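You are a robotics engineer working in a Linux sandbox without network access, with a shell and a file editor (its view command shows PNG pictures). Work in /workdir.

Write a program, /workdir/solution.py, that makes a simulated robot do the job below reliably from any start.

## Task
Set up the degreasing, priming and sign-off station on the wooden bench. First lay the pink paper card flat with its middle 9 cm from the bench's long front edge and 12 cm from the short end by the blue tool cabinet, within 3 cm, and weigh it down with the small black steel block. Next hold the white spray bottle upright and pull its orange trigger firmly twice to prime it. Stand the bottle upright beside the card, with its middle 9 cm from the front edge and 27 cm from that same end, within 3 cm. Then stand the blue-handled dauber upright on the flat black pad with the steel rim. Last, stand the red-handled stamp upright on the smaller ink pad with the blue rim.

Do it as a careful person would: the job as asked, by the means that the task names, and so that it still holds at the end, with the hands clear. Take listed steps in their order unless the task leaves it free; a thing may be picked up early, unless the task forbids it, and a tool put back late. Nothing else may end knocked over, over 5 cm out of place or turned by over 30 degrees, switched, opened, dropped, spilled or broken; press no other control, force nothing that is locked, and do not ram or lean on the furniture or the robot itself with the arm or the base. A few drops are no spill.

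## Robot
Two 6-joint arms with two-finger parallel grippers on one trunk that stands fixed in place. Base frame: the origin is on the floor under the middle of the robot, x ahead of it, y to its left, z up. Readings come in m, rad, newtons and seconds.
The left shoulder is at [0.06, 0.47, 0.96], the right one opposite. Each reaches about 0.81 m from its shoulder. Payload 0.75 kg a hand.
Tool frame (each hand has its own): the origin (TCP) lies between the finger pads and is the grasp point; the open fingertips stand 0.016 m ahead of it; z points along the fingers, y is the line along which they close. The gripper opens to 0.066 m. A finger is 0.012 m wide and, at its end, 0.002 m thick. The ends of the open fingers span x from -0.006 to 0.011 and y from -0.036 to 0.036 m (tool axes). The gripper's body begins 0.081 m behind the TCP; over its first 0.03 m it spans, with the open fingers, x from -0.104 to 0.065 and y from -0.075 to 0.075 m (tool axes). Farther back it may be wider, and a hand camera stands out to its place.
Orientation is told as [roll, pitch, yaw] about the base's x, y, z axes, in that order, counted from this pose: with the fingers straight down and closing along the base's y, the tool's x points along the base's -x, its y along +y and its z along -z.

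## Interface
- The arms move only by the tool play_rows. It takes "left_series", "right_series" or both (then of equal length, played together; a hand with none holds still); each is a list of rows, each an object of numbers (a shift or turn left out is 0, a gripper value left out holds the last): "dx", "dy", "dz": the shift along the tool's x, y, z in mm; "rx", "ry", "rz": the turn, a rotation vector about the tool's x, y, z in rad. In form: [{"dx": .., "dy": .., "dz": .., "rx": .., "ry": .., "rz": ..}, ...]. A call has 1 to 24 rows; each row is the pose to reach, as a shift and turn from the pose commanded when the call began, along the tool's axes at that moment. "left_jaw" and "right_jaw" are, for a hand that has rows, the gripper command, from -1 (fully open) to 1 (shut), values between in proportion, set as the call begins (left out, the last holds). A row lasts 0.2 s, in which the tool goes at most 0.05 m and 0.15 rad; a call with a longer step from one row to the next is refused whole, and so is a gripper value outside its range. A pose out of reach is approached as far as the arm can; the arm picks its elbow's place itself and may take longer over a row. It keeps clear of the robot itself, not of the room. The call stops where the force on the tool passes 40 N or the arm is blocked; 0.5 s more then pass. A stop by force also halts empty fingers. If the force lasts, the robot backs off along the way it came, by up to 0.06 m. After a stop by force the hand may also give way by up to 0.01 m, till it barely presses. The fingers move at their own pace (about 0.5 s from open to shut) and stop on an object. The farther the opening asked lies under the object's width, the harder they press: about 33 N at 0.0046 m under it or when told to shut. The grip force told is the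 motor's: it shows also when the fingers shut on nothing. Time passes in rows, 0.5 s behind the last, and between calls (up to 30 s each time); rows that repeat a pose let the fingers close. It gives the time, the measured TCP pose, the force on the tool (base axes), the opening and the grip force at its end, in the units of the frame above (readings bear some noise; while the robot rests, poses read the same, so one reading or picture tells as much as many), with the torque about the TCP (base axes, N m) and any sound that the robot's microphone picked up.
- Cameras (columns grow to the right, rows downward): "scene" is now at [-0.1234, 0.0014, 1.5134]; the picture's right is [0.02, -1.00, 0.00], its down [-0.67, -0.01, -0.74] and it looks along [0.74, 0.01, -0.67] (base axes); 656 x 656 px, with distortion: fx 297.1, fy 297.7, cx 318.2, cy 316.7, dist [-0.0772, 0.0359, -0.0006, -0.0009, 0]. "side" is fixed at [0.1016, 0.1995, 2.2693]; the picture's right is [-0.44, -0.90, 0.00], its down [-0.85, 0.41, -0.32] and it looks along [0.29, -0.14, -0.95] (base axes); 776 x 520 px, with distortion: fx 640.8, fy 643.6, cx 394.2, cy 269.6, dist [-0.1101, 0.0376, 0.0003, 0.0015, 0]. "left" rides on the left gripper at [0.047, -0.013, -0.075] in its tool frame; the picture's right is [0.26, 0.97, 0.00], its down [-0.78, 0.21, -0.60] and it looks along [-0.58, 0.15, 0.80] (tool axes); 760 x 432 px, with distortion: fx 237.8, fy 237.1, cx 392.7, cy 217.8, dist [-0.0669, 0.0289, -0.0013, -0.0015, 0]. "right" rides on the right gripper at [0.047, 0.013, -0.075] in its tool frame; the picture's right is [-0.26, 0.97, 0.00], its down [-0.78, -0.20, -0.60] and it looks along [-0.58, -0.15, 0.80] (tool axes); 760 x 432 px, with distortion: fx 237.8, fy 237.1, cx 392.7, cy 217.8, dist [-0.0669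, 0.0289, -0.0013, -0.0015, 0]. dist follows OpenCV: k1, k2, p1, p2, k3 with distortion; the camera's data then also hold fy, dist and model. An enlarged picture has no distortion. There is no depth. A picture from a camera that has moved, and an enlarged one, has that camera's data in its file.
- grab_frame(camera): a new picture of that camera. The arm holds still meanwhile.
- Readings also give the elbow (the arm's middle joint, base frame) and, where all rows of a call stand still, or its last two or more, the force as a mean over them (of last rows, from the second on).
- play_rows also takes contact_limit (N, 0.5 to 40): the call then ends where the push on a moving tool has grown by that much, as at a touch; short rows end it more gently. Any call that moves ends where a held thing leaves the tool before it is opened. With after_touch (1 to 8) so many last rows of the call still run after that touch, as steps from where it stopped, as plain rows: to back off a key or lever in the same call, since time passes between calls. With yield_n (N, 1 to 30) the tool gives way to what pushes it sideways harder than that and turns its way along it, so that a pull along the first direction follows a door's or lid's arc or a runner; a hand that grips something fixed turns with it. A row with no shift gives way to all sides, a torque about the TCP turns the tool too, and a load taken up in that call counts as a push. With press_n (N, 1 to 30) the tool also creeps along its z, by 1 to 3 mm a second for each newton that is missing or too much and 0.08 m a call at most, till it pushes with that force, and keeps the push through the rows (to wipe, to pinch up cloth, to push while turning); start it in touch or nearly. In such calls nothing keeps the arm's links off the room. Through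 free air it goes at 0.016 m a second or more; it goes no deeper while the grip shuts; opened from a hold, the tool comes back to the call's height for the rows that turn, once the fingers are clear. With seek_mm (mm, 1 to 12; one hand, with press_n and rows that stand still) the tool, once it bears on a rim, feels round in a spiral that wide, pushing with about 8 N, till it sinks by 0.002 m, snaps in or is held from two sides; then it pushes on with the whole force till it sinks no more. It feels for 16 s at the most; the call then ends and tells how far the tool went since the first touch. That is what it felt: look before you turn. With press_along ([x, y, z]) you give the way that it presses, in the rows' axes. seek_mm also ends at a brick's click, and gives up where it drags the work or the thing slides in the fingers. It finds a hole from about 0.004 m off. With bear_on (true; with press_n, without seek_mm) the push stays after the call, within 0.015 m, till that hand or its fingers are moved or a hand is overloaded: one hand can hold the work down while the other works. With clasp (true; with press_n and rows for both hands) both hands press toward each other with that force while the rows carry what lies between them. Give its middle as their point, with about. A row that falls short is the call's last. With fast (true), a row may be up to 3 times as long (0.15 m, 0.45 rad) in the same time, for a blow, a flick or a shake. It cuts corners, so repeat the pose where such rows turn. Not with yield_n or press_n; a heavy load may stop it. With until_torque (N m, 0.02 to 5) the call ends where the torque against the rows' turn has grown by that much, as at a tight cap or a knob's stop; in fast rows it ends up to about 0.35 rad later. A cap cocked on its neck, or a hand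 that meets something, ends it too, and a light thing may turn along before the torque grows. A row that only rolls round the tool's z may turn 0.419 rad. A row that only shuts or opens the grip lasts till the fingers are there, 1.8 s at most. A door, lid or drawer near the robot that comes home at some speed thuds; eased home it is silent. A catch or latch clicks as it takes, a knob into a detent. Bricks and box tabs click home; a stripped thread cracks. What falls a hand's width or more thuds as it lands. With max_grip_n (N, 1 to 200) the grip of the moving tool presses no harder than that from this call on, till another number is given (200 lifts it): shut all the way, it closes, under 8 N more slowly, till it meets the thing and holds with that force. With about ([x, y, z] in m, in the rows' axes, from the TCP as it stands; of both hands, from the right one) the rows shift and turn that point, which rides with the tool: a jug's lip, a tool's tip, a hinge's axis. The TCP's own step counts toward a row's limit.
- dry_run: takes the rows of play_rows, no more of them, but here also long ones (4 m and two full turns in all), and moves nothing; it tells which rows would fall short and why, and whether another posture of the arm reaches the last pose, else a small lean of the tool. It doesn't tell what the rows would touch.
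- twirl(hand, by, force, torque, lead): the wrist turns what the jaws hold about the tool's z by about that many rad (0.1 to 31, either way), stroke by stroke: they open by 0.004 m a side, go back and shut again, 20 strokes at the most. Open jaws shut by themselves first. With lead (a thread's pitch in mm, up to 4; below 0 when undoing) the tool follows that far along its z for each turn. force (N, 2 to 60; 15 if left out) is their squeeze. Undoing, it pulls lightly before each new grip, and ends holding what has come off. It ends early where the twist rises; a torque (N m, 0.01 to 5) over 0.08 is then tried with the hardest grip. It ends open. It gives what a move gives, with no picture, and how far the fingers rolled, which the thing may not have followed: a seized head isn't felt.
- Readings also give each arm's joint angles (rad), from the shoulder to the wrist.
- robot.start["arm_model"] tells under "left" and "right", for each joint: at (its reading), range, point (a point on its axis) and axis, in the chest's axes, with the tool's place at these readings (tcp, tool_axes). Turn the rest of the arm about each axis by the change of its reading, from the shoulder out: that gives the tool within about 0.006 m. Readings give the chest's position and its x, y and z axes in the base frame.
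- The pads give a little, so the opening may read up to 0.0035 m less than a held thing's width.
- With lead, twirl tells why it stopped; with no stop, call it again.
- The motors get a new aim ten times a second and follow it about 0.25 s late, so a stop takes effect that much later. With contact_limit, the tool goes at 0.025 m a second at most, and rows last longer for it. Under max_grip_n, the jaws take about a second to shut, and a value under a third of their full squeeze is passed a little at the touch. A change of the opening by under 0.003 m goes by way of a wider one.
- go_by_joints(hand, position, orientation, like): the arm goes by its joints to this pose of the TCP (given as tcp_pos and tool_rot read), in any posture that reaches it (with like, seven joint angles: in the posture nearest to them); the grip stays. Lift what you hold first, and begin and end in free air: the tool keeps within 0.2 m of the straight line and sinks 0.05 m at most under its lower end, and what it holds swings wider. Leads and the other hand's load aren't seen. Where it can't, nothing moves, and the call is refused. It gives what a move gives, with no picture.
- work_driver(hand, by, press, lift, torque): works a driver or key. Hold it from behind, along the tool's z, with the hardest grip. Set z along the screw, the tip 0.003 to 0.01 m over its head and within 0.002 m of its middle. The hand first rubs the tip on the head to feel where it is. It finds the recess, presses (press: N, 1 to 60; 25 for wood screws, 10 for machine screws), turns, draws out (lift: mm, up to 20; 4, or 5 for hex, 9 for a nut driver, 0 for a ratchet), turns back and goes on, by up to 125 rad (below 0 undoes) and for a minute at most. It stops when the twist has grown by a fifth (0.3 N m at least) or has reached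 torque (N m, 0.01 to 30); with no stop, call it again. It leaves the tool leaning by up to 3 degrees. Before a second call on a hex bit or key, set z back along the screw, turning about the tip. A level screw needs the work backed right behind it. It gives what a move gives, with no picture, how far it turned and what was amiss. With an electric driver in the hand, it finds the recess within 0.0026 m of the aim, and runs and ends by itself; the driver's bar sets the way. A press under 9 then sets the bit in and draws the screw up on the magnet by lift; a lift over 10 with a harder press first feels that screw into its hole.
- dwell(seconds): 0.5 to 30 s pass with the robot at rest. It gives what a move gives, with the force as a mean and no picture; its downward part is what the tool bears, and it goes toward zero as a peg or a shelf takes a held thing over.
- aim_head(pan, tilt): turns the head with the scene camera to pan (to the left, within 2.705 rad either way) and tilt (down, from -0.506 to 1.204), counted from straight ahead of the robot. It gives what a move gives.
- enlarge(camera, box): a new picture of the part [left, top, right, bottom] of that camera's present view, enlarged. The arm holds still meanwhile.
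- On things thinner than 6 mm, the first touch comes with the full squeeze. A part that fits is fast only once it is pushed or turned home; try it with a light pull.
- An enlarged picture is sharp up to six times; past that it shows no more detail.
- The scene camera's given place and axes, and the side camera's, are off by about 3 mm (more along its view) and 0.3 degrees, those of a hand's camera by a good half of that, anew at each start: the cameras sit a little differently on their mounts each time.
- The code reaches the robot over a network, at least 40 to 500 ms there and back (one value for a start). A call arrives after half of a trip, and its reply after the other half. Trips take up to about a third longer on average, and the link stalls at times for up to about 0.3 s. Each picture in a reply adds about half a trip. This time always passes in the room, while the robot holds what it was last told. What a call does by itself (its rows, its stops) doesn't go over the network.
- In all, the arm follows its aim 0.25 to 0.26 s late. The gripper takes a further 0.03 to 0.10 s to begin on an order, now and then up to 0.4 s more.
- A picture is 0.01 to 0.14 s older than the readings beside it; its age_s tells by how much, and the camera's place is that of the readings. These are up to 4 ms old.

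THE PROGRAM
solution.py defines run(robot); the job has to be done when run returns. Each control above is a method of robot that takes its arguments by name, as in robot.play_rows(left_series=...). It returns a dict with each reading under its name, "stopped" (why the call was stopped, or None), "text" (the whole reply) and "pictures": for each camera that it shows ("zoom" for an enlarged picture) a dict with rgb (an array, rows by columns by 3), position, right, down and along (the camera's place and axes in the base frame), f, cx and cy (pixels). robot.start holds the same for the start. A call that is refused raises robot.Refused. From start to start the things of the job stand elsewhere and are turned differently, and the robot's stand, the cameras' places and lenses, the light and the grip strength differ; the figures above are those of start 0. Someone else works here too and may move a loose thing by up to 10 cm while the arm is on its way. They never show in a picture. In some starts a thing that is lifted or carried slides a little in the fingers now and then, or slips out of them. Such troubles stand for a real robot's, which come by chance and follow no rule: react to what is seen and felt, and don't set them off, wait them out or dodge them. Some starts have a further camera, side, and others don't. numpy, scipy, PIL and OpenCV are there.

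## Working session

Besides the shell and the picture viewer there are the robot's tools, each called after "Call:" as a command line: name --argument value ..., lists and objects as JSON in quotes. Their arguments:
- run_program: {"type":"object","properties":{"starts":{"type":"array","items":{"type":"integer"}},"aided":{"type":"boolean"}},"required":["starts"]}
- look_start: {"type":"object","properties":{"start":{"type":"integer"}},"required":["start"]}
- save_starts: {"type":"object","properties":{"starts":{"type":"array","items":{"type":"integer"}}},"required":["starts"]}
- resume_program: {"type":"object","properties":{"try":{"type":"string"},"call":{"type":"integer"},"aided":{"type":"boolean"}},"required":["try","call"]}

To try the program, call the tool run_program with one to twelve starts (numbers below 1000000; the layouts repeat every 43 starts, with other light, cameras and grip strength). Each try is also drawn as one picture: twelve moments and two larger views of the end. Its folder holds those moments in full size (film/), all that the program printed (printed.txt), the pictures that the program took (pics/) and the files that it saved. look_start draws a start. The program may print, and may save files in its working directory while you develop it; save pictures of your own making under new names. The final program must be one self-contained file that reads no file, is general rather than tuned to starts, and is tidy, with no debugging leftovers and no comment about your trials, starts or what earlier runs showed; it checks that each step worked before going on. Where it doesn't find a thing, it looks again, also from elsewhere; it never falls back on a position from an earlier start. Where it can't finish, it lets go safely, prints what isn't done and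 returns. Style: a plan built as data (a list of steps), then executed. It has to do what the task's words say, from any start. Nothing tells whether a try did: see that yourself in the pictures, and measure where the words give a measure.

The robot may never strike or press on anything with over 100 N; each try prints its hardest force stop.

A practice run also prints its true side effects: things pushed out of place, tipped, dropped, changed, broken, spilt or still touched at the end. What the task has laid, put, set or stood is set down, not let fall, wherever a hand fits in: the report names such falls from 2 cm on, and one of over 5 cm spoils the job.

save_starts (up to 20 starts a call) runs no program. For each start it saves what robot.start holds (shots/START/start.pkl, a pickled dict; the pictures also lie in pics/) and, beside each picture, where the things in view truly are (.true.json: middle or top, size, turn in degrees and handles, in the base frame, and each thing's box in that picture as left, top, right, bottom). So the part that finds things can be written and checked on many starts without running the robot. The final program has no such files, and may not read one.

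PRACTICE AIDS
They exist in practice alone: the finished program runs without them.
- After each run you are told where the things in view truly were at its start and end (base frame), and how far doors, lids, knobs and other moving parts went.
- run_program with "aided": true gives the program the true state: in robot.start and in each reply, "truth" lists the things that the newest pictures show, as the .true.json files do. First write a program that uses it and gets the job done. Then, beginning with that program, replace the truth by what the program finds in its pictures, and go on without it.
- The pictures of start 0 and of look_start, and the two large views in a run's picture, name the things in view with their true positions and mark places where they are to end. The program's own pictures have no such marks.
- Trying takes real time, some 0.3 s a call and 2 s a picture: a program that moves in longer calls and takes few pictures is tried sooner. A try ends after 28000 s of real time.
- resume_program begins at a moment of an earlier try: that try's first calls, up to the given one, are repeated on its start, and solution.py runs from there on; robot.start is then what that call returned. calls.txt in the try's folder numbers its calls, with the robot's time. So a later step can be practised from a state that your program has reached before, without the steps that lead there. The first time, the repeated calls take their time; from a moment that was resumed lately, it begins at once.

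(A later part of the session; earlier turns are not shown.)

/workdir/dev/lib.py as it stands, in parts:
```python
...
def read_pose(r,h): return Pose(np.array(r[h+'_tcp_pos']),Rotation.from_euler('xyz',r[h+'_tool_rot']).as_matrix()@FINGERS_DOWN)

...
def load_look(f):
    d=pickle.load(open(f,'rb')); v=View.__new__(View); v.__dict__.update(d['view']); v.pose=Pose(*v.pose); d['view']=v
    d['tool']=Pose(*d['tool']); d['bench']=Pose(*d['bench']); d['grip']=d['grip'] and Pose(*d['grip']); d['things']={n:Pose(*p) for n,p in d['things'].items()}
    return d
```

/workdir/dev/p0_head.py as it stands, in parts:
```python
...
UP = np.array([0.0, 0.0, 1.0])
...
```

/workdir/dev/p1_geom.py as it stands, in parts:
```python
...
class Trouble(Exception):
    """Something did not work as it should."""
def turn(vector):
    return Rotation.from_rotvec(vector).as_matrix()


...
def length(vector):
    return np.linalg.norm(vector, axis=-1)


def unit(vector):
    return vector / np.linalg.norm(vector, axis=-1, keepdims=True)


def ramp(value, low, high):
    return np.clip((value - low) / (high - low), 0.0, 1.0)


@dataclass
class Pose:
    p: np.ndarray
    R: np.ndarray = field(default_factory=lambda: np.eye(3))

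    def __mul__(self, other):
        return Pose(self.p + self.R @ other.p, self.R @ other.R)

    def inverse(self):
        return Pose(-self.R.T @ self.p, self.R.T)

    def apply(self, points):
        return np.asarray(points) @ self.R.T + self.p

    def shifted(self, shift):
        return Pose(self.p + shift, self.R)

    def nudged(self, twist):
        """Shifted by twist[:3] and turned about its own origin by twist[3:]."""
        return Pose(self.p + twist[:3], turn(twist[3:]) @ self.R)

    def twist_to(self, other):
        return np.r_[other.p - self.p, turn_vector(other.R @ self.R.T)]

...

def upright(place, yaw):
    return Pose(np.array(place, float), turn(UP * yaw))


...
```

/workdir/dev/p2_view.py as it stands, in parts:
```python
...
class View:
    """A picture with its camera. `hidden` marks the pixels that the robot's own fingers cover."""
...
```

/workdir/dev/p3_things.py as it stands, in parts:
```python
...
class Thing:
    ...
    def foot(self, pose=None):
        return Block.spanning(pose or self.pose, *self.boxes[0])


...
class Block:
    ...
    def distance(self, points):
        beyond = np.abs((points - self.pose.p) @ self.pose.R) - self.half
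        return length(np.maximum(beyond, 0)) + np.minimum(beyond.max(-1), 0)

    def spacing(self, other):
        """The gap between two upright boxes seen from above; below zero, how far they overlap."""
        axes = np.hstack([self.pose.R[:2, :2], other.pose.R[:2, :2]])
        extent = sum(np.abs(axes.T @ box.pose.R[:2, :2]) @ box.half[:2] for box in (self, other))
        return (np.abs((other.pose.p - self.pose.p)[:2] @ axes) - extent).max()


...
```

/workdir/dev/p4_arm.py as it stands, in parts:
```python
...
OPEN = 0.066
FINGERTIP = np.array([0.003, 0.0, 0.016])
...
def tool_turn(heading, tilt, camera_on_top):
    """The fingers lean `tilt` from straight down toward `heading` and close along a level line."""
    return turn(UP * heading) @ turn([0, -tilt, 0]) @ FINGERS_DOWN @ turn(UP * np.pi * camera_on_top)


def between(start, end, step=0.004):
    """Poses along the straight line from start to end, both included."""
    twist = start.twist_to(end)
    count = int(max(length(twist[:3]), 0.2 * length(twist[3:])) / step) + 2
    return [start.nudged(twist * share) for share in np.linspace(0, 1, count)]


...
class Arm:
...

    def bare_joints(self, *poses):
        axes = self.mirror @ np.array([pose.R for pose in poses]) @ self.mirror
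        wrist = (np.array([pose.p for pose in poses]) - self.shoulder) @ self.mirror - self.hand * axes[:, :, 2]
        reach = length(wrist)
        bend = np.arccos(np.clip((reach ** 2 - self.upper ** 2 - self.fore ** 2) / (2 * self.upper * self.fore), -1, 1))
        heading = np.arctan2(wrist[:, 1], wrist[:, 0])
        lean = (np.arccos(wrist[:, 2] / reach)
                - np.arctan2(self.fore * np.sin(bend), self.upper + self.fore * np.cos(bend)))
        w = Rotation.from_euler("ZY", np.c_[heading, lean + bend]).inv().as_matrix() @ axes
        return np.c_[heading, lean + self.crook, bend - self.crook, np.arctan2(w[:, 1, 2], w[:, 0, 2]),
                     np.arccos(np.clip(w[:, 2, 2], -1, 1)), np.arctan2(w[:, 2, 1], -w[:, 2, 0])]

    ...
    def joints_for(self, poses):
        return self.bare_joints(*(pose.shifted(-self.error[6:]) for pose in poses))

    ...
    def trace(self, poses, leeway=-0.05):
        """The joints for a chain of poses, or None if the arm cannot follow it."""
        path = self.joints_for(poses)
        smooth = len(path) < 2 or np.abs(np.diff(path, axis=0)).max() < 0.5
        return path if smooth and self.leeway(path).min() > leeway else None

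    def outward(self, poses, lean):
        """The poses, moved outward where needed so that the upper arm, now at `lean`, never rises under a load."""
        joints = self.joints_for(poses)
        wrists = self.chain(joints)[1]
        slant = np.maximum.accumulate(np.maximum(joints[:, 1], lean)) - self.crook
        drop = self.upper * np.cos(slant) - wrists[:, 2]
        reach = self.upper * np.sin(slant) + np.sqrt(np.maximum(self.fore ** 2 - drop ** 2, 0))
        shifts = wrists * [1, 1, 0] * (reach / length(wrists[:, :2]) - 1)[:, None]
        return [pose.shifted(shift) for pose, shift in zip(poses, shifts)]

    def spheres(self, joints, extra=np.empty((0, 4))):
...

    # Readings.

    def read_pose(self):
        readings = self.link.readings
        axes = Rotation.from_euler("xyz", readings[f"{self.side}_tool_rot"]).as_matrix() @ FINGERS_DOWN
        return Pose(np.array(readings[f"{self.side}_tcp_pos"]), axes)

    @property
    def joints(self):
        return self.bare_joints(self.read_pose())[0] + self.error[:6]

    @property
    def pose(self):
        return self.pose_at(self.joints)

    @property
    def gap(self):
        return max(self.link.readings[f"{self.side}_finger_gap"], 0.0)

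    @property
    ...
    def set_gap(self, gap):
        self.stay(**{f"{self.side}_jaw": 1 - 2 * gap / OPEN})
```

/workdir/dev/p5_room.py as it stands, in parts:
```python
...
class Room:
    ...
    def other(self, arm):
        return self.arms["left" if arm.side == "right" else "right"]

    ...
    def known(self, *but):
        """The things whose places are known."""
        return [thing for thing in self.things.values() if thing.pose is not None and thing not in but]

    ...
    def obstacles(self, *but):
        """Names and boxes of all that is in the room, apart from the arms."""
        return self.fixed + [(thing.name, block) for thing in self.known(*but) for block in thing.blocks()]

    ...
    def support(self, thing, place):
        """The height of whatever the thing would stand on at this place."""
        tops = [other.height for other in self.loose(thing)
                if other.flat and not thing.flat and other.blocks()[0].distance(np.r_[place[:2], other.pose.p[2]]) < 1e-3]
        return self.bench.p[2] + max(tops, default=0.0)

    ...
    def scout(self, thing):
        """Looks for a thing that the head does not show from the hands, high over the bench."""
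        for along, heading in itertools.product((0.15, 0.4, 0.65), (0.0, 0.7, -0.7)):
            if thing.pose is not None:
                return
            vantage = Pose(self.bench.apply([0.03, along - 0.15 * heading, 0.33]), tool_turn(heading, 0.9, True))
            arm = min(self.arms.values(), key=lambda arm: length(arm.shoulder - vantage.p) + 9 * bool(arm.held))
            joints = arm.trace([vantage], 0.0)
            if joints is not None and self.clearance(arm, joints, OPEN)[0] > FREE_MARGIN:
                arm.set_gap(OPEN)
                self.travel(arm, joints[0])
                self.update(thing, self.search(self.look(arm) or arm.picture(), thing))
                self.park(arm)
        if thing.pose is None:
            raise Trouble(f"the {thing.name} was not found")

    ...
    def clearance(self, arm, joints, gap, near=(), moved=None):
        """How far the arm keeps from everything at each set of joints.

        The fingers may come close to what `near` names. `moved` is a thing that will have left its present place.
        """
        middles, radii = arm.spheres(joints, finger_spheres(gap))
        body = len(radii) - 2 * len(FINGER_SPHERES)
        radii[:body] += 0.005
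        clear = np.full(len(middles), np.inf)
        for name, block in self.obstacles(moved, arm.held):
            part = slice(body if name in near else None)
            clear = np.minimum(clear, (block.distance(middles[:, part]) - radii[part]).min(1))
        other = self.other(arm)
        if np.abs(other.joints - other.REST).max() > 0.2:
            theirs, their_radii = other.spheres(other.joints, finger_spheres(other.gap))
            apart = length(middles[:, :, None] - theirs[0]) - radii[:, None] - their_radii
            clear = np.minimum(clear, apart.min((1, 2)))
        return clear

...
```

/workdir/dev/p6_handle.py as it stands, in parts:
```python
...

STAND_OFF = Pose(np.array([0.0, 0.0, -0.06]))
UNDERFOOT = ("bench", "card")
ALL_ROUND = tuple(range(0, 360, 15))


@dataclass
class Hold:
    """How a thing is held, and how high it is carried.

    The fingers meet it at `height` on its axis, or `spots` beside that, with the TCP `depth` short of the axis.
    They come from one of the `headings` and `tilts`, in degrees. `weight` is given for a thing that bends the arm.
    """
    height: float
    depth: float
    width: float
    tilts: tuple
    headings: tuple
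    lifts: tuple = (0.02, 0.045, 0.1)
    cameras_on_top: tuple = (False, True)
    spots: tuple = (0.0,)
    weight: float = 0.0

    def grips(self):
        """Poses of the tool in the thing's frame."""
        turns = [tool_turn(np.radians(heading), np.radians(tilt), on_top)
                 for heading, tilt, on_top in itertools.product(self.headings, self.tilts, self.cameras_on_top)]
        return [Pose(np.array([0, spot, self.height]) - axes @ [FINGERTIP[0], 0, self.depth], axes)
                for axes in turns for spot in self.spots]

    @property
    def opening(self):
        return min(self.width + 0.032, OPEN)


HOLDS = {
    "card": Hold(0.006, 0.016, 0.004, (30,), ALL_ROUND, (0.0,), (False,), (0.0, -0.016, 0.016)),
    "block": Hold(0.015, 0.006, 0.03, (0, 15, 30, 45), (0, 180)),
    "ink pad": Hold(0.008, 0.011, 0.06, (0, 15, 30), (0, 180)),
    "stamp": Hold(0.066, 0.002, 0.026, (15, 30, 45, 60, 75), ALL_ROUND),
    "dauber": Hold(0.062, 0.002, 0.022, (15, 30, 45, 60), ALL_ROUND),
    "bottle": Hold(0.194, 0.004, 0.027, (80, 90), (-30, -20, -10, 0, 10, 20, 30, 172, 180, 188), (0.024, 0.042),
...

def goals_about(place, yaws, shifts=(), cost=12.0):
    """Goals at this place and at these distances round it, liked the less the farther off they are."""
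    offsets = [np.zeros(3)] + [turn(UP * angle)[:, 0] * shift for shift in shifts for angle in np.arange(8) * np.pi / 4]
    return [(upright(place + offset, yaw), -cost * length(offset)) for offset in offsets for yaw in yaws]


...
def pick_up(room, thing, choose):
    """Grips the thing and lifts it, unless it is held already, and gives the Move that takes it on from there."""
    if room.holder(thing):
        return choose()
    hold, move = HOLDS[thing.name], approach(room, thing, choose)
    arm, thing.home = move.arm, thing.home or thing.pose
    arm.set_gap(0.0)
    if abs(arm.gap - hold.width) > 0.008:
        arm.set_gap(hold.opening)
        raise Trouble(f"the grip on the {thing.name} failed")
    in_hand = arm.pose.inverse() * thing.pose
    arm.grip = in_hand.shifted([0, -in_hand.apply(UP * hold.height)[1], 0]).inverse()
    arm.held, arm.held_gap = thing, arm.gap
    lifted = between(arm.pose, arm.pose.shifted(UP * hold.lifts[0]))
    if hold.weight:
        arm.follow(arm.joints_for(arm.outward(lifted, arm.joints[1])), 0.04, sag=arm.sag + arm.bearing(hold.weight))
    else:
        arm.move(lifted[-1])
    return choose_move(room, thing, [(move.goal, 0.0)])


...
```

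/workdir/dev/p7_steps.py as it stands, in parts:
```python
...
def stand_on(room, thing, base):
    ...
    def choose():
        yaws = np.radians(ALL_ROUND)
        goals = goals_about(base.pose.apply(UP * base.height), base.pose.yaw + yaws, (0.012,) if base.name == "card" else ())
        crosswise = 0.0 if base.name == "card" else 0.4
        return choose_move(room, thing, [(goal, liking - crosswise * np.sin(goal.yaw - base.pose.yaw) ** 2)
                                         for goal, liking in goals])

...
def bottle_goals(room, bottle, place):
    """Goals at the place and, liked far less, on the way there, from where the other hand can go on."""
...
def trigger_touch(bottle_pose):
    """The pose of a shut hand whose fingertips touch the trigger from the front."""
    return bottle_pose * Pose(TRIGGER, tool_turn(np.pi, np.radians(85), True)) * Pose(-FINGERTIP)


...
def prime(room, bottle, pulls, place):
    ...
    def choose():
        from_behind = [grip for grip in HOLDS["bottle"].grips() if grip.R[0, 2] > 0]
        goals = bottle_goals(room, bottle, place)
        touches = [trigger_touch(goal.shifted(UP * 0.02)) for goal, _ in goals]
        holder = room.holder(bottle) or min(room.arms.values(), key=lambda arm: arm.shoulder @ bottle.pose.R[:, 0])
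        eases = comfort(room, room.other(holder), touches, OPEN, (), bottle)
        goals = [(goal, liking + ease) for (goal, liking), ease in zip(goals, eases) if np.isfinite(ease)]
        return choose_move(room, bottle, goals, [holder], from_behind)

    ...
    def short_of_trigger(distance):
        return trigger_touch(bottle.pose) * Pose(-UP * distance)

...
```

```bash
cd /workdir; python3 -c "
import pickle,numpy as np
s=pickle.load(open('shots/0/start.pkl','rb'))
for k,v in s['arm_model']['right'].items(): print(k,np.round(v,3).tolist() if not isinstance(v,str) else v)
"; cat dev/x2.py | head -30; ls runs/006_start1 runs/007_start0; head -50 runs/007_start0/printed.txt | cut -c1-220
```

```text
at [1.044, 0.236, 0.0, 0.982, -0.001, 1.933, 1.042]
range [[-3.054, 3.054], [-1.815, 1.222], [0.0, 0.0], [0.035, 3.107], [-3.054, 3.054], [-1.833, 2.199], [-3.054, 3.054]]
point [[0.06, -0.47, -0.048], [0.06, -0.47, 0.0], [0.06, -0.47, 0.0], [0.124, -0.359, 0.278], [0.219, -0.197, 0.347], [0.266, -0.116, 0.381], [0.266, -0.117, 0.276]]
axis [[0.0, 0.0, 1.0], [-0.864, 0.503, 0.0], [0.0, 0.0, 0.0], [-0.864, 0.503, 0.0], [0.472, 0.811, 0.345], [-0.864, 0.503, -0.001], [-0.004, -0.009, -1.0]]

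def run(robot):
    link=Link(robot); arm=Arm(link,'right'); cmd=arm.read_pose(); L=[]
    def go(T,step):
        nonlocal cmd
        q0=arm.bare_joints(cmd)[0]; q1=arm.bare_joints(T)[0]
        n=int(max(length(T.p-cmd.p)*1.2/step,length(cmd.twist_to(T)[3:])/0.12))+1
        rows=[]
        for i in range(n):
            r=cmd.inverse()*arm.bare_pose(q0+(q1-q0)*(i+1)/n); rows.append(dict(zip(("dx","dy","dz","rx","ry","rz"),np.r_[r.p*1000,turn_vector(r.R)].tolist())))
        r=link.call('play_rows',right_series=rows); cmd=T
        L.append((q1,q1-q0,arm.joints,r['right_force'],r['right_moment'],step))
    rng=np.random.default_rng(0)
    for base,R in ((np.array([.45,-.3,1.06]),tool_turn(0.4,0.3,False)),(np.array([.56,-.3,1.06]),tool_turn(0.3,0.7,False))):
        go(Pose(base+[0,0,.06],R),0.04)
        p=base+[0,0,.06]
        for d,st in [((0,0,-30),12),((0,0,-30),12),((0,0,-5),4),((0,0,-5),4),((0,0,5),4),((0,0,5),4),((0,0,5),4),((0,0,5),4),((0,0,20),12),((0,0,-5),4),((0,0,-5),4),((0,0,-5),4),((0,0,-5),4),((5,0,0),4),((5,0,0),4),((20,0,0),12),((-5,0,0),4),((-5,0,0),4),((-20,0,0),12),((0,5,0),4),((0,20,0),12),((0,-5,0),4),((0,-20,0),12)]:
            p=p+np.array(d)/1000; go(Pose(p,R),st/1000)
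    pickle.dump(L,open('L.pkl','wb'))
runs/006_start1:
calls.txt
film.png
log.pkl
printed.txt
solution.py

runs/007_start0:
calls.txt
film.png
look011.pkl
look014.pkl
printed.txt
solution.py
trace.txt
^
  File "solution.py", line 799, in move
    self.follow(self.line_to(pose), speed, **options)
                ~~~~~~~~~~~~^^^^^^
  File "solution.py", line 794, in line_to
    raise Trouble(f"the {self.side} arm cannot go straight there")
<run_path>.Trouble: the right arm cannot go straight there
Traceback (most recent call last):
  File "<string>", line 4, in <module>
    for k,v in s['arm_model']['right'].items(): print(k,np.round(v,3).tolist() if not isinstance(v,str) else v)
                                                        ~~~~~~~~^^^^^
numpy._core._exceptions._UFuncOutputCastingError: Cannot cast ufunc 'multiply' output from dtype('float64') to dtype('bool') with casting rule 'same_kind'
```

```bash
cd /workdir; cat dev/looks.py; grep -n "stamp" runs/018_start0/trace.txt | tail -12 | cut -c1-200; python3 - <<'EOF'
exec(open('/workdir/dev/lib.py').read())
ims=[]
for n in (123,126,130,136,142):
    d=load_look(f'runs/018_start0/look{n:03d}.pkl'); ims.append(d['view'].rgb[...,::-1])
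im=np.vstack([np.hstack(ims[:2]),np.hstack(ims[3:5])]); cv2.imwrite('m.png',im)
EOF
```

```text
# usage: looks.py run cols width n n n ...
exec(open('/workdir/dev/lib.py').read())
run=glob.glob(f'/workdir/runs/{sys.argv[1]}*')[0]; cols,w=int(sys.argv[2]),int(sys.argv[3]); ims=[]; T=make_things()
for n in sys.argv[4:]:
    d=load_look(f'{run}/look{int(n):03d}.pkl'); v=d['view']; im=v.rgb[...,::-1].copy()
    for name,p in d['things'].items():
        if name==d['held']: p=d['tool']*d['grip'].inverse()
        for _,h in T[name].parts:
            P=p.apply(h)
            if ((P-v.pose.p)@v.pose.R[:,2]).min()>0.01: cv2.polylines(im,[cv2.convexHull(v.project(P).astype(np.int32))],True,(0,255,0),1)
    for h in finger_hulls(d['gap']): cv2.polylines(im,[cv2.convexHull(v.project(d['tool'].apply(h)).astype(np.int32))],True,(255,200,0),1)
    cv2.putText(im,n,(5,25),0,0.8,(0,0,255),2); ims.append(cv2.resize(im,(w,w*im.shape[0]//im.shape[1]),interpolation=cv2.INTER_AREA))
while len(ims)%cols: ims.append(ims[0]*0)
cv2.imwrite('/workdir/m.png',np.vstack([np.hstack(ims[i:i+cols]) for i in range(0,len(ims),cols)]))
252:[118] choose stamp right head 50 tilt 60 top True turn 21 goal [215.3 101.6  13. ] lift 20.0 0.1
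253:[118] choose stamp right head 80 tilt 60 top True turn -39 goal [215.3 101.6  13. ] lift 20.0 0.2
258:[121]   fit stamp 0.93 0.99 moved [-1.8  1.2] 24 true [4.5 2.3]
259:[121] choose stamp right head 59 tilt 60 top True turn 13 goal [215.3 101.6  13. ] lift 20.0 0.1
263:[123]   fit stamp 0.94 1.0 moved [ 0.3 -0.2] 5 true [4.8 2.1]
269:[126]   fit stamp 0.94 1.0 moved [0. 0.] 0 true [4.8 2.1]
277:[130]   fit stamp 0.94 1.0 moved [0. 0.] 1 true [4.8 2.1]
285:[134] choose stamp right head 65 tilt 59 top True turn 6 goal [215.3 101.6  13. ] lift 20.0 0.0
299:[142]   fit stamp 0.68 0.47 moved [-0.9  2.6] 5 true [4.2 4.1]
300:[142] DONE {'stamp': [215.0, 106.0], 'ink pad': [214.0, 102.0]}
305:[147]   fit stamp 0.46 0.49 moved [ 2.8 -3.5] -10 true [7.  0.6]
312:[147]   fit stamp 0.69 0.49 moved [-0.7 -0.5] 4 true [6.3 0.2]
```

View /workdir/m.png

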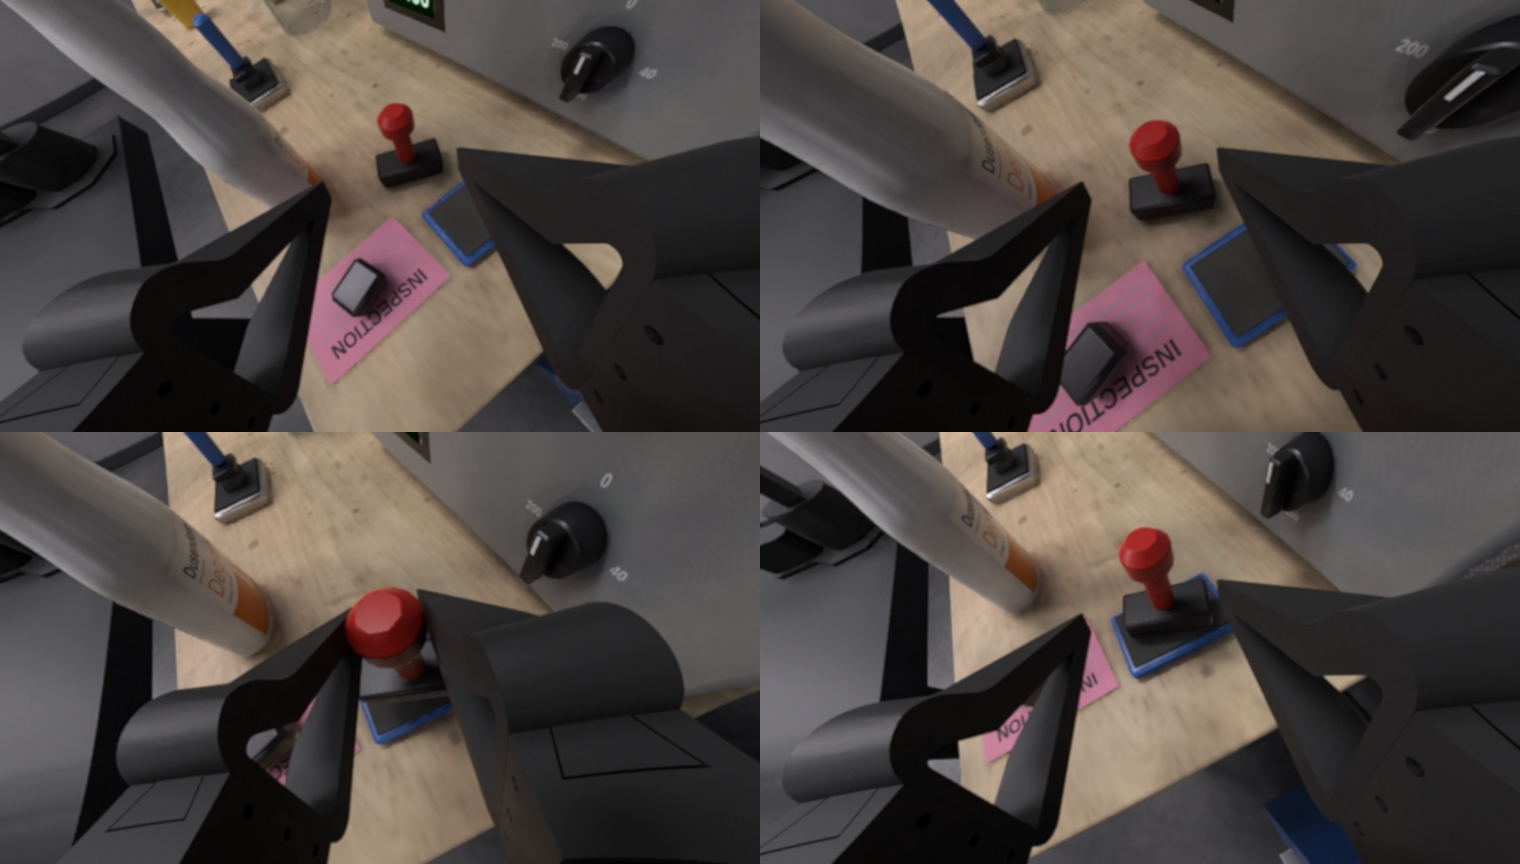

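```bash
cd /workdir; cp -r dev dev_bak2; python3 - <<'EOF'
import re
def sub(f,a,b,n=1):
    s=open(f).read(); assert s.count(a)>=1,(f,a); open(f,'w').write(s.replace(a,b) if n==0 else s.replace(a,b,n))
sub('dev/p1_geom.py','''class Pose:
    p: np.ndarray
    R: np.ndarray = field(default_factory=lambda: np.eye(3))

    def __mul__(self, other):
        return Pose(self.p + self.R @ other.p, self.R @ other.R)
''','''class Pose:
    """A place and axes. Multiplying, shifting and indexing also work on a stack of poses."""
    p: np.ndarray
    R: np.ndarray = field(default_factory=lambda: np.eye(3))

    def __mul__(self, other):
        return Pose(self.p + (self.R @ other.p[..., None])[..., 0], self.R @ other.R)

    def __getitem__(self, index):
        return Pose(self.p[index], self.R[index])
''')
sub('dev/p1_geom.py','''def upright(place, yaw):''','''def stack(poses):
    return Pose(np.array([pose.p for pose in poses]), np.array([pose.R for pose in poses]))


def upright(place, yaw):''')
sub('dev/p1_geom.py','''
    @property
    def lean(self):
        return np.arccos(np.clip(self.R[2, 2], -1, 1))
''','')
sub('dev/p4_arm.py','''    twist = start.twist_to(end)
    count = int(max(length(twist[:3]), 0.2 * length(twist[3:])) / step) + 2
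    return [start.nudged(twist * share) for share in np.linspace(0, 1, count)]
''','''    twist = start.twist_to(end)
    twists = np.linspace(0, twist, int(max(length(twist[:3]), 0.2 * length(twist[3:])) / step) + 2)
    return Pose(start.p + twists[:, :3], turn(twists[:, 3:]) @ start.R)
''')
sub('dev/p4_arm.py','"""Poses along the straight line','"""A stack of poses along the straight line')
sub('dev/p4_arm.py','''    def bare_joints(self, *poses):
        axes = self.mirror @ np.array([pose.R for pose in poses]) @ self.mirror
        wrist = (np.array([pose.p for pose in poses]) - self.shoulder) @ self.mirror - self.hand * axes[:, :, 2]
''','''    def bare_joints(self, poses):
        """One set of joints for each pose of a stack."""
        axes = self.mirror @ poses.R.reshape(-1, 3, 3) @ self.mirror
        wrist = (poses.p - self.shoulder) @ self.mirror - self.hand * axes[:, :, 2]
''')
sub('dev/p4_arm.py','return self.bare_joints(*(pose.shifted(-self.error[6:]) for pose in poses))','return self.bare_joints(poses.shifted(-self.error[6:]))')
sub('dev/p4_arm.py','''        shifts = wrists * [1, 1, 0] * (reach / length(wrists[:, :2]) - 1)[:, None]
        return [pose.shifted(shift) for pose, shift in zip(poses, shifts)]
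''','''        return poses.shifted(wrists * [1, 1, 0] * (reach / length(wrists[:, :2]) - 1)[:, None])
''')
sub('dev/p5_room.py','arm.trace([vantage], 0.0)','arm.trace(vantage, 0.0)')
sub('dev/p5_room.py','radii[:body] += 0.005','radii[:body] += 0.003')
sub('dev/p5_room.py','''            part = slice(body if name in near else None)
            clear = np.minimum(clear, (block.distance(middles[:, part]) - radii[part]).min(1))
''','''            part = slice(body if name in near else None)
            close = block.distance(middles[:, -1]) < (0.75 if block.half.max() > 0.06 else 0.45)
            clear[close] = np.minimum(clear[close], (block.distance(middles[close, part]) - radii[part]).min(1))
''') if False else None
EOF
grep -n "joints_for(\[\|between(\|\.lean" dev/p*.py
```

```text
dev/p4_arm.py:37:def between(start, end, step=0.004):
dev/p4_arm.py:268:        path = self.trace(between(self.pose, pose), leeway=-0.08)
dev/p6_handle.py:61:    at, before = arm.joints_for(tools), arm.joints_for([tool * STAND_OFF for tool in tools])
dev/p6_handle.py:100:            poses = between(first, via, 0.008) + between(via, last, 0.008)[1:]
dev/p6_handle.py:114:        wanted, tools = tools[-1], arm.outward(tools, arm.joints_for([thing.pose * move.grip])[0, 1])
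dev/p6_handle.py:167:    far = arm.joints_for([thing.pose * move.grip * Pose(STAND_OFF.p * share) for share in (2.0, 1.5, 1.0)])
dev/p6_handle.py:204:    lifted = between(arm.pose, arm.pose.shifted(UP * hold.lifts[0]))
dev/p6_handle.py:285:    return [bottle.foot(pose) for pose in between(bottle.pose, goal, 0.04)] + [pad.foot(pad.home)]
dev/p7_steps.py:149:    room.travel(hand, hand.joints_for([short_of_trigger(0.075)])[0])
```

```bash
cd /workdir; python3 - <<'EOF'
exec(open('/workdir/dev/lib.py').read())
for s in range(0,12):
    st=pickle.load(open(f'shots/{s}/start.pkl','rb'))
    print(s,*[( (read_pose(st,h).inverse()*View(st['pictures'][h]).pose).p*1000).round(1) for h in('left','right')])
EOF
ls runs/018_start0/pics | head -8; cat runs/018_start0/pics/*right*.json | head -c 600; echo; sed -n 10,16p runs/018_start0/calls.txt | cut -c1-250
```

```text
0 [ 47.3 -13.1 -75.7] [ 48.3  14.2 -76. ]
1 [ 47.3 -12.9 -75.6] [ 48.5  13.3 -76.2]
2 [ 47.3 -13.  -75.4] [ 48.7  13.3 -76.3]
3 [ 46.7 -12.9 -75.3] [ 48.6  12.2 -75.8]
4 [ 47.4 -12.1 -75.6] [ 45.9  12.  -76.3]
5 [ 47.4 -12.2 -75.6] [ 45.9  13.1 -76.4]
6 [ 47.3 -12.8 -75.4] [ 48.2  13.2 -75.7]
7 [ 47.5 -11.9 -75.5] [ 45.7  11.8 -76. ]
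8 [ 47.2 -13.  -75.6] [ 48.4  13.6 -76.2]
9 [ 47.2 -12.2 -75.2] [ 45.7  11.9 -76.1]
10 [ 46.8 -12.5 -75.4] [ 47.4  11.2 -76.2]
11 [ 46.8 -12.4 -75.2] [ 47.5  10.9 -76. ]
000_left.json
000_left.png
000_right.json
000_right.png
000_scene.json
000_scene.png
000_side.json
000_side.png
{"position": [0.2173, -0.1031, 1.2174], "right": [0.2554, 0.9668, -0.0102], "down": [0.7785, -0.1993, 0.5952], "along": [0.5733, -0.1599, -0.8036], "f": 237.8, "cx": 392.7, "cy": 217.8, "fy": 237.1, "dist": [-0.0669, 0.0289, -0.0013, -0.0015, 0], "model": "radial", "age_s": 0.037}{"position": [0.3519, -0.145, 1.0626], "right": [-0.5368, 0.836, 0.1135], "down": [0.408, 0.1395, 0.9023], "along": [0.7385, 0.5307, -0.4159], "f": 237.8, "cx": 392.7, "cy": 217.8, "fy": 237.1, "dist": [-0.0669, 0.0289, -0.0013, -0.0015, 0], "model": "radial", "age_s": 0.037}{"position": [0.3758, -0.129, 1.0092], "rig
10 18.9 s grab_frame
11 21.5 s play_rows
12 21.5 s grab_frame
13 23.2 s play_rows
14 24.2 s play_rows
15 24.3 s grab_frame
16 25.7 s play_rows
```

```bash
cd /workdir; cat > dev/ed.py <<'EOF'
def sub(f,a,b):
    f='/workdir/dev/'+f; s=open(f).read(); assert s.count(a)==1,(f,s.count(a),a); open(f,'w').write(s.replace(a,b))
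def between_marks(f,start,end,new):
    f='/workdir/dev/'+f; s=open(f).read(); assert s.count(start)==1,(f,start); i=s.index(start); j=s.index(end,i+len(start)) if end else len(s)
    open(f,'w').write(s[:i]+new+s[j:])
EOF
python3 - <<'EOF'
exec(open('/workdir/dev/ed.py').read())
between_marks('p6_handle.py','STAND_OFF = ','def goals_about','''STAND_OFF = Pose(np.array([0.0, 0.0, -0.06]))
DRAW_BACK = Pose(np.array([0.0, 0.0, -0.045]))
UNDERFOOT = ("bench", "card")
ALL_ROUND = tuple(range(0, 360, 10))
DETOURS = 0, 0.015, -0.015, 0.03, -0.03, 0.06, -0.06, 0.1, -0.1


@dataclass
class Hold:
    """How a thing is held, and how high over the bench it is carried.

    The fingers meet it at `height` on its axis, or `spots` beside that, with the TCP `depth` short of the axis.
    They come from one of the `headings` and `tilts`, in degrees. `weight` is given for a thing that bends the arm.
    """
    height: float
    depth: float
    width: float
    tilts: tuple
    headings: tuple
    lifts: tuple = (0.02, 0.028, 0.04)
    cameras_on_top: tuple = (False, True)
    spots: tuple = (0.0,)
    weight: float = 0.0

    def grips(self):
        """A stack of poses of the tool in the thing's frame."""
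        turns = [tool_turn(np.radians(heading), np.radians(tilt), on_top)
                 for heading, tilt, on_top in itertools.product(self.headings, self.tilts, self.cameras_on_top)]
        return stack([Pose(np.array([0, spot, self.height]) - axes @ [FINGERTIP[0], 0, self.depth], axes)
                      for axes in turns for spot in self.spots])

    @property
    def opening(self):
        return min(self.width + 0.028, OPEN)

    @property
    def release(self):
        return min(self.width + 0.018, OPEN)


HOLDS = {
    "card": Hold(0.001, 0.016, 0.004, (30,), ALL_ROUND, (0.0,), (False,), (0.0, -0.016, 0.016)),
    "block": Hold(0.015, 0.006, 0.03, (0, 15, 30, 45), (0, 180)),
    "ink pad": Hold(0.008, 0.011, 0.06, (0, 15, 30), (0, 180)),
    "stamp": Hold(0.066, 0.002, 0.026, (15, 30, 38, 45, 52, 60, 66, 75), ALL_ROUND),
    "dauber": Hold(0.062, 0.002, 0.022, (15, 30, 45, 60), ALL_ROUND),
    "bottle": Hold(0.194, 0.004, 0.027, (80, 90), (-30, -20, -10, 0, 10, 20, 30, 172, 180, 188), (0.024, 0.042),
                   (True,), weight=6.0),
}


@dataclass
class Move:
    """Which arm takes a thing in which grip, where it is to be left, and the joints that bring it above there."""
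    arm: Arm
    grip: Pose
    goal: Pose
    path: np.ndarray = None


def comfort(room, arm, tools, gap, back=STAND_OFF, near=(), moved=None, weight=0.0):
    """How well the arm can work at each of a stack of tool poses, about 1 at best; minus infinity where it cannot."""
    keys = np.c_[tools.p, tools.R[:, 0], tools.R[:, 2]].round(4) + 0.0
    _, distinct, copies = np.unique(keys, axis=0, return_index=True, return_inverse=True)
    tools = tools[distinct]
    at, before = arm.joints_for(tools), arm.joints_for(tools * back)
    looking_down = -tools.R[:, 2] @ arm.mount.R[:, 2]
    leeway = np.minimum(arm.leeway(at), arm.leeway(before))
    able = (leeway > 0.03) & (np.abs(at - before).max(1) < 1.0) & (looking_down > 0.2)
    clear = np.zeros(len(at))
    if able.any():
        clear[able] = np.minimum(room.clearance(arm, at[able], gap, (*near, *UNDERFOOT), moved),
                                 room.clearance(arm, before[able], gap, near, moved))
    strain = ramp(at[:, 2], 1.2, 0.7) * (0.1 + 0.2 * weight)
    score = 0.5 * ramp(clear, 0, 0.03) + 0.25 * ramp(leeway, 0, 0.3) + 0.25 * ramp(looking_down, 0.2, 0.85) - strain
    return np.where(clear > 0.003, score, -np.inf)[copies.ravel()]


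def keeps_clear(clearances, margin):
    """Whether a way with these clearances keeps its margin, as far as its two ends allow."""
    widening = 0.001 * np.arange(len(clearances)) - 0.002
    needed = np.minimum(clearances[0] + widening, (clearances[-1] + widening)[::-1])
    return (clearances > np.minimum(needed, margin)).all()


def elbow_room(room, thing, pose):
    """How far the thing at this pose is from the others that stand as high, and from the furnishings."""
    others = [other.foot() for other in room.known(thing)
              if other.name not in UNDERFOOT and other.pose.p[2] + other.height > pose.p[2] + 0.003]
    others += [block for name, block in room.fixed if name in ("oven", "jug", "cup")]
    return min(thing.foot(pose).spacing(other) for other in others)


def free_ways(room, thing, goal, lift):
    """Stacks of poses that take the thing at this height over the bench to above the goal, touching nothing."""
    level = max(max(room.support(thing, thing.pose.p), goal.p[2]) + min(lift, 0.017), room.bench.p[2] + lift)
    first, last = (upright([*pose.p[:2], level], pose.yaw) for pose in (thing.pose, goal))
    blocks = [block for name, block in room.obstacles(thing) if name not in UNDERFOOT]
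    half_way = first.nudged(first.twist_to(last) / 2)
    aside = unit(np.cross(UP, last.p - first.p + [1e-6, 0, 0]))
    ways = []
    for detour in DETOURS:
        via = half_way.shifted(aside * detour)
        if not detour or room.bench.inverse().apply(via.p)[:2].min() > 0.035:
            poses = stack([*between(first, via, 0.008), *between(via, last, 0.008)[1:]])
            skin = (poses[:, None] * Pose(thing.skin)).p
            close = [block for block in blocks if block.distance(poses.p).min() < thing.radius + thing.height + 0.02]
            clearances = np.min([block.distance(skin).min(1) for block in close] + [np.ones(len(skin))], axis=0)
            if keeps_clear(clearances, 0.006 if lift == 0 else 0.012):
                ways.append(poses)
    return ways


def path_along(room, thing, move, way):
    """The joints with which the move's arm takes the thing along this way; None if it cannot."""
    arm, hold = move.arm, HOLDS[thing.name]
    tools = way * move.grip
    if hold.weight:
        wanted, tools = tools[-1], arm.outward(tools, arm.joints_for(thing.pose * move.grip)[0, 1])
        if length(tools[-1].p - wanted.p) > 0.006:
            return None
    path = arm.trace(tools, 0.0)
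    if path is None:
        return None
    clearances = room.clearance(arm, path, hold.width, UNDERFOOT, thing)
    return path if clearances.min() > 0 and keeps_clear(clearances, 0.012) else None


def rated_moves(room, thing, arm, grips, goals):
    """(score, number of the goal, Move) for all grips and goals at which this arm can take and leave the thing."""
    hold, places = HOLDS[thing.name], stack([goal for goal, _ in goals])
    taking = (np.ones(1) if arm.held is thing else
              comfort(room, arm, thing.pose * grips, hold.opening, near=[thing.name], weight=hold.weight))
    grips, taking = grips[np.isfinite(taking)], taking[np.isfinite(taking)]
    if not len(taking):
        return []
    taking = taking + room.random.normal(size=len(taking)) * min(0.08 * room.setbacks, 0.2)
    goal_index, grip_index = np.indices((len(goals), len(taking))).reshape(2, -1)
    tools = places[goal_index] * grips[grip_index]
    leaving = comfort(room, arm, tools, hold.release, DRAW_BACK, moved=thing, weight=hold.weight)
    swing = np.abs(arm.joints_for(tools) - arm.joints_for(thing.pose * grips)[grip_index]).max(1)
    scores = (np.minimum(leaving, taking[grip_index]) + (leaving + taking[grip_index]) / 2 - 0.06 * swing
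              + np.array([liking for _, liking in goals])[goal_index])
    return [(scores[n], goal_index[n], Move(arm, grips[grip_index[n]], places[goal_index[n]]))
            for n in np.flatnonzero(np.isfinite(scores) & (swing < 2.6))]


def choose_move(room, thing, goals, arms=None, grips=None):
    """The best way to take the thing to one of the goals, which are (pose, liking) pairs."""
    hold, holder = HOLDS[thing.name], room.holder(thing)
    arms, grips = ([holder], holder.grip[None]) if holder else (arms or room.arms.values(), grips or hold.grips())
    goals = [(goal, liking) for goal, liking in goals if elbow_room(room, thing, goal) > 0.004]
    choices = sorted((choice for arm in arms if goals for choice in rated_moves(room, thing, arm, grips, goals)),
                     key=lambda choice: -choice[0])
    ranks = np.unique(np.geomspace(1, len(choices), 70).round().astype(int)) if choices else []
    for lift in hold.lifts:
        ways = {}
        for _, number, move in (choices[rank - 1] for rank in ranks):
            if number not in ways:
                ways[number] = free_ways(room, thing, move.goal, lift)
            for way in ways[number]:
                move.path = path_along(room, thing, move, way)
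                if move.path is not None:
                    return move
    raise Trouble(f"no way was found to move the {thing.name}")


''')
sub('p6_handle.py','arm.joints_for([thing.pose * move.grip * Pose(STAND_OFF.p * share) for share in (2.0, 1.5, 1.0)])','arm.joints_for(stack([thing.pose * move.grip * Pose(STAND_OFF.p * share) for share in (2.0, 1.5, 1.0)]))')
sub('p6_handle.py','''    arm.set_gap(hold.opening)
    arm.move(arm.pose * STAND_OFF, sag=sag)''','''    arm.set_gap(hold.release)
    arm.move(arm.pose * DRAW_BACK, sag=sag)''')
sub('p7_steps.py','hand.joints_for([short_of_trigger(0.075)])[0]','hand.joints_for(short_of_trigger(0.075))[0]')
sub('p7_steps.py','''        from_behind = [grip for grip in HOLDS["bottle"].grips() if grip.R[0, 2] > 0]
        goals = bottle_goals(room, bottle, place)
        touches = [trigger_touch(goal.shifted(UP * 0.02)) for goal, _ in goals]
''','''        grips, goals = HOLDS["bottle"].grips(), bottle_goals(room, bottle, place)
        from_behind = grips[grips.R[:, 0, 2] > 0]
        touches = trigger_touch(stack([goal for goal, _ in goals]).shifted(UP * 0.02))
''')
sub('p7_steps.py','comfort(room, room.other(holder), touches, OPEN, (), bottle)','comfort(room, room.other(holder), touches, OPEN, moved=bottle)')
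sub('p7_steps.py','''        goals = goals_about(base.pose.apply(UP * base.height), base.pose.yaw + yaws, (0.012,) if base.name == "card" else ())
''','''        goals = goals_about(base.pose.apply(UP * base.height), base.pose.yaw + yaws, (0.01,), 40.0)
''')
sub('p1_geom.py','''        return Pose(self.p[index], self.R[index])''','''        return Pose(self.p[index], self.R[index])''')
EOF
timeout 570 python3 dev/t7.py 2 7 10 14 17 19 20 22 29 30 33 34 39 21 28
```

```text
2 5s card r h110 t30b (90,120) | bloc r h0 t30T (90,120) | bott l h-90 t80T (90,270) j3=1.67,1.30 | daub l h91 t15T (98,556) | stam r h38 t66T (250,270)
7 4s card r h-0 t30b (90,120) | bloc r h-4 t30T (90,120) | bott l h-90 t90T (90,270) j3=1.22,1.17 | daub l h8 t30T (110,515) | stam r h73 t60T (256,273)
10 6s stam r h54 t45T (220,220) | card r h10 t30b (90,120) | bloc r h0 t15T (90,120) | bott l h-90 t90T (90,270) j3=1.33,1.17 | daub l h9 t30T (52,535) | stam r h64 t52T (234,111)
14 6s stam r h10 t38T (220,180) | card r h40 t30b (90,120) | bloc r h-23 t30T (90,120) | bott l h-90 t90T (90,270) j3=1.40,1.17 | daub l h58 t45T (111,507) | stam r h80 t60T (273,84)
17 6s card r h30 t30b (90,120) | bloc r h0 t45T (90,120) | bott l h-90 t90T (90,270) j3=1.72,1.57 | daub l h77 t30T (118,500) | stam r h45 t60T (233,240)
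19 5s card r h120 t30b (90,120) | bloc r h0 t0b (90,120) | bott l h-90 t90T (90,270) j3=1.26,1.17 | daub l h22 t30T (82,527) | stam r h-1 t52T (279,163)
20 8s card r h-0 t30b (90,120) | bloc r h51 t15T (90,120) | bott l h-90 t90T (90,270) j3=1.32,1.17 | daub l h43 t45T (56,476) | stam r h59 t66T (235,263)
22 7s stam r h52 t52T (220,220) | card r h10 t30b (90,120) | bloc r h-5 t30T (90,120) | bott l h-70 t90T (93,344) j3=1.18,1.14 | bott r h90 t90T (90,270) j3=1.16,1.16 | daub l h57 t45T (116,521) | stam r h62 t60T (267,104)
29 8s card r h-50 t30b (90,120) | bloc r h73 t30T (90,120) | bott l h-70 t90T (80,280) j3=1.40,1.14 | daub l h27 t30T (41,533) | stam r h46 t66T (213,176)
30 7s card r h130 t30b (90,120) | bloc r h0 tnanb (90,120) | bott l h-90 t90T (90,270) j3=1.60,1.39 | daub l h-84 t15T (43,502) | stam r h-6 t52T (292,170)
33 8s card r h0 t30b (90,120) | bloc r h-31 t15T (90,120) | bott l h-90 t90T (90,270) j3=1.38,1.26 | daub l h7 t30T (119,568) | stam r h26 t45T (210,256)
34 8s card r h10 t30b (90,120) | bloc r h93 t30T (90,120) | bott l h-90 t90T (90,270) j3=1.43,1.17 | daub l h11 t30T (56,485) | stam r h-20 t38T (286,154)
39 10s stam r h-1 t38T (220,200) | card r h-0 t30b (90,120) | bloc r h0 t0b (90,120) | bott l h-70 t90T (80,280) j3=1.56,1.13 | daub l h-87 t45T (39,592) | stam r h79 t60T (270,95)
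21 8s ink  r h8 t15T (160,40) | card r h30 t30b (90,137) | ink  r h8 t15T (92,91) | overlap -24 | TROUBLE no way was found to move the block | bott l h-90 t90T (90,270) j3=1.58,1.17 | daub l h58 t45T (132,670) | stam r h49 t45T (92,91)
28 7s card r h-0 t30b (90,137) | bloc r h0 t0b (90,137) | bott l h-100 t90T (90,270) j3=1.61,1.26 | daub l h45 t45T (93,518) | stam r h-30 t38T (271,204)/workdir/dev/t7.py:23: RuntimeWarning: invalid value encountered in arccos
  out.append(f"{thing.name[:4]} {m.arm.side[0]} h{np.degrees(np.arctan2(z[1,2],z[0,2])):.0f} t{np.degrees(np.arccos(-z[2,2])):.0f}{'T' if z[2,0]>0 else 'b'} ({g[0]:.0f},{g[1]:.0f})"+(f" L{lift:.0f}" if lift>26 else '')+(f" j3={m.path[0,2]:.2f},{m.path[-1,2]:.2f}" if thing.name=='bottle' else ''))
```

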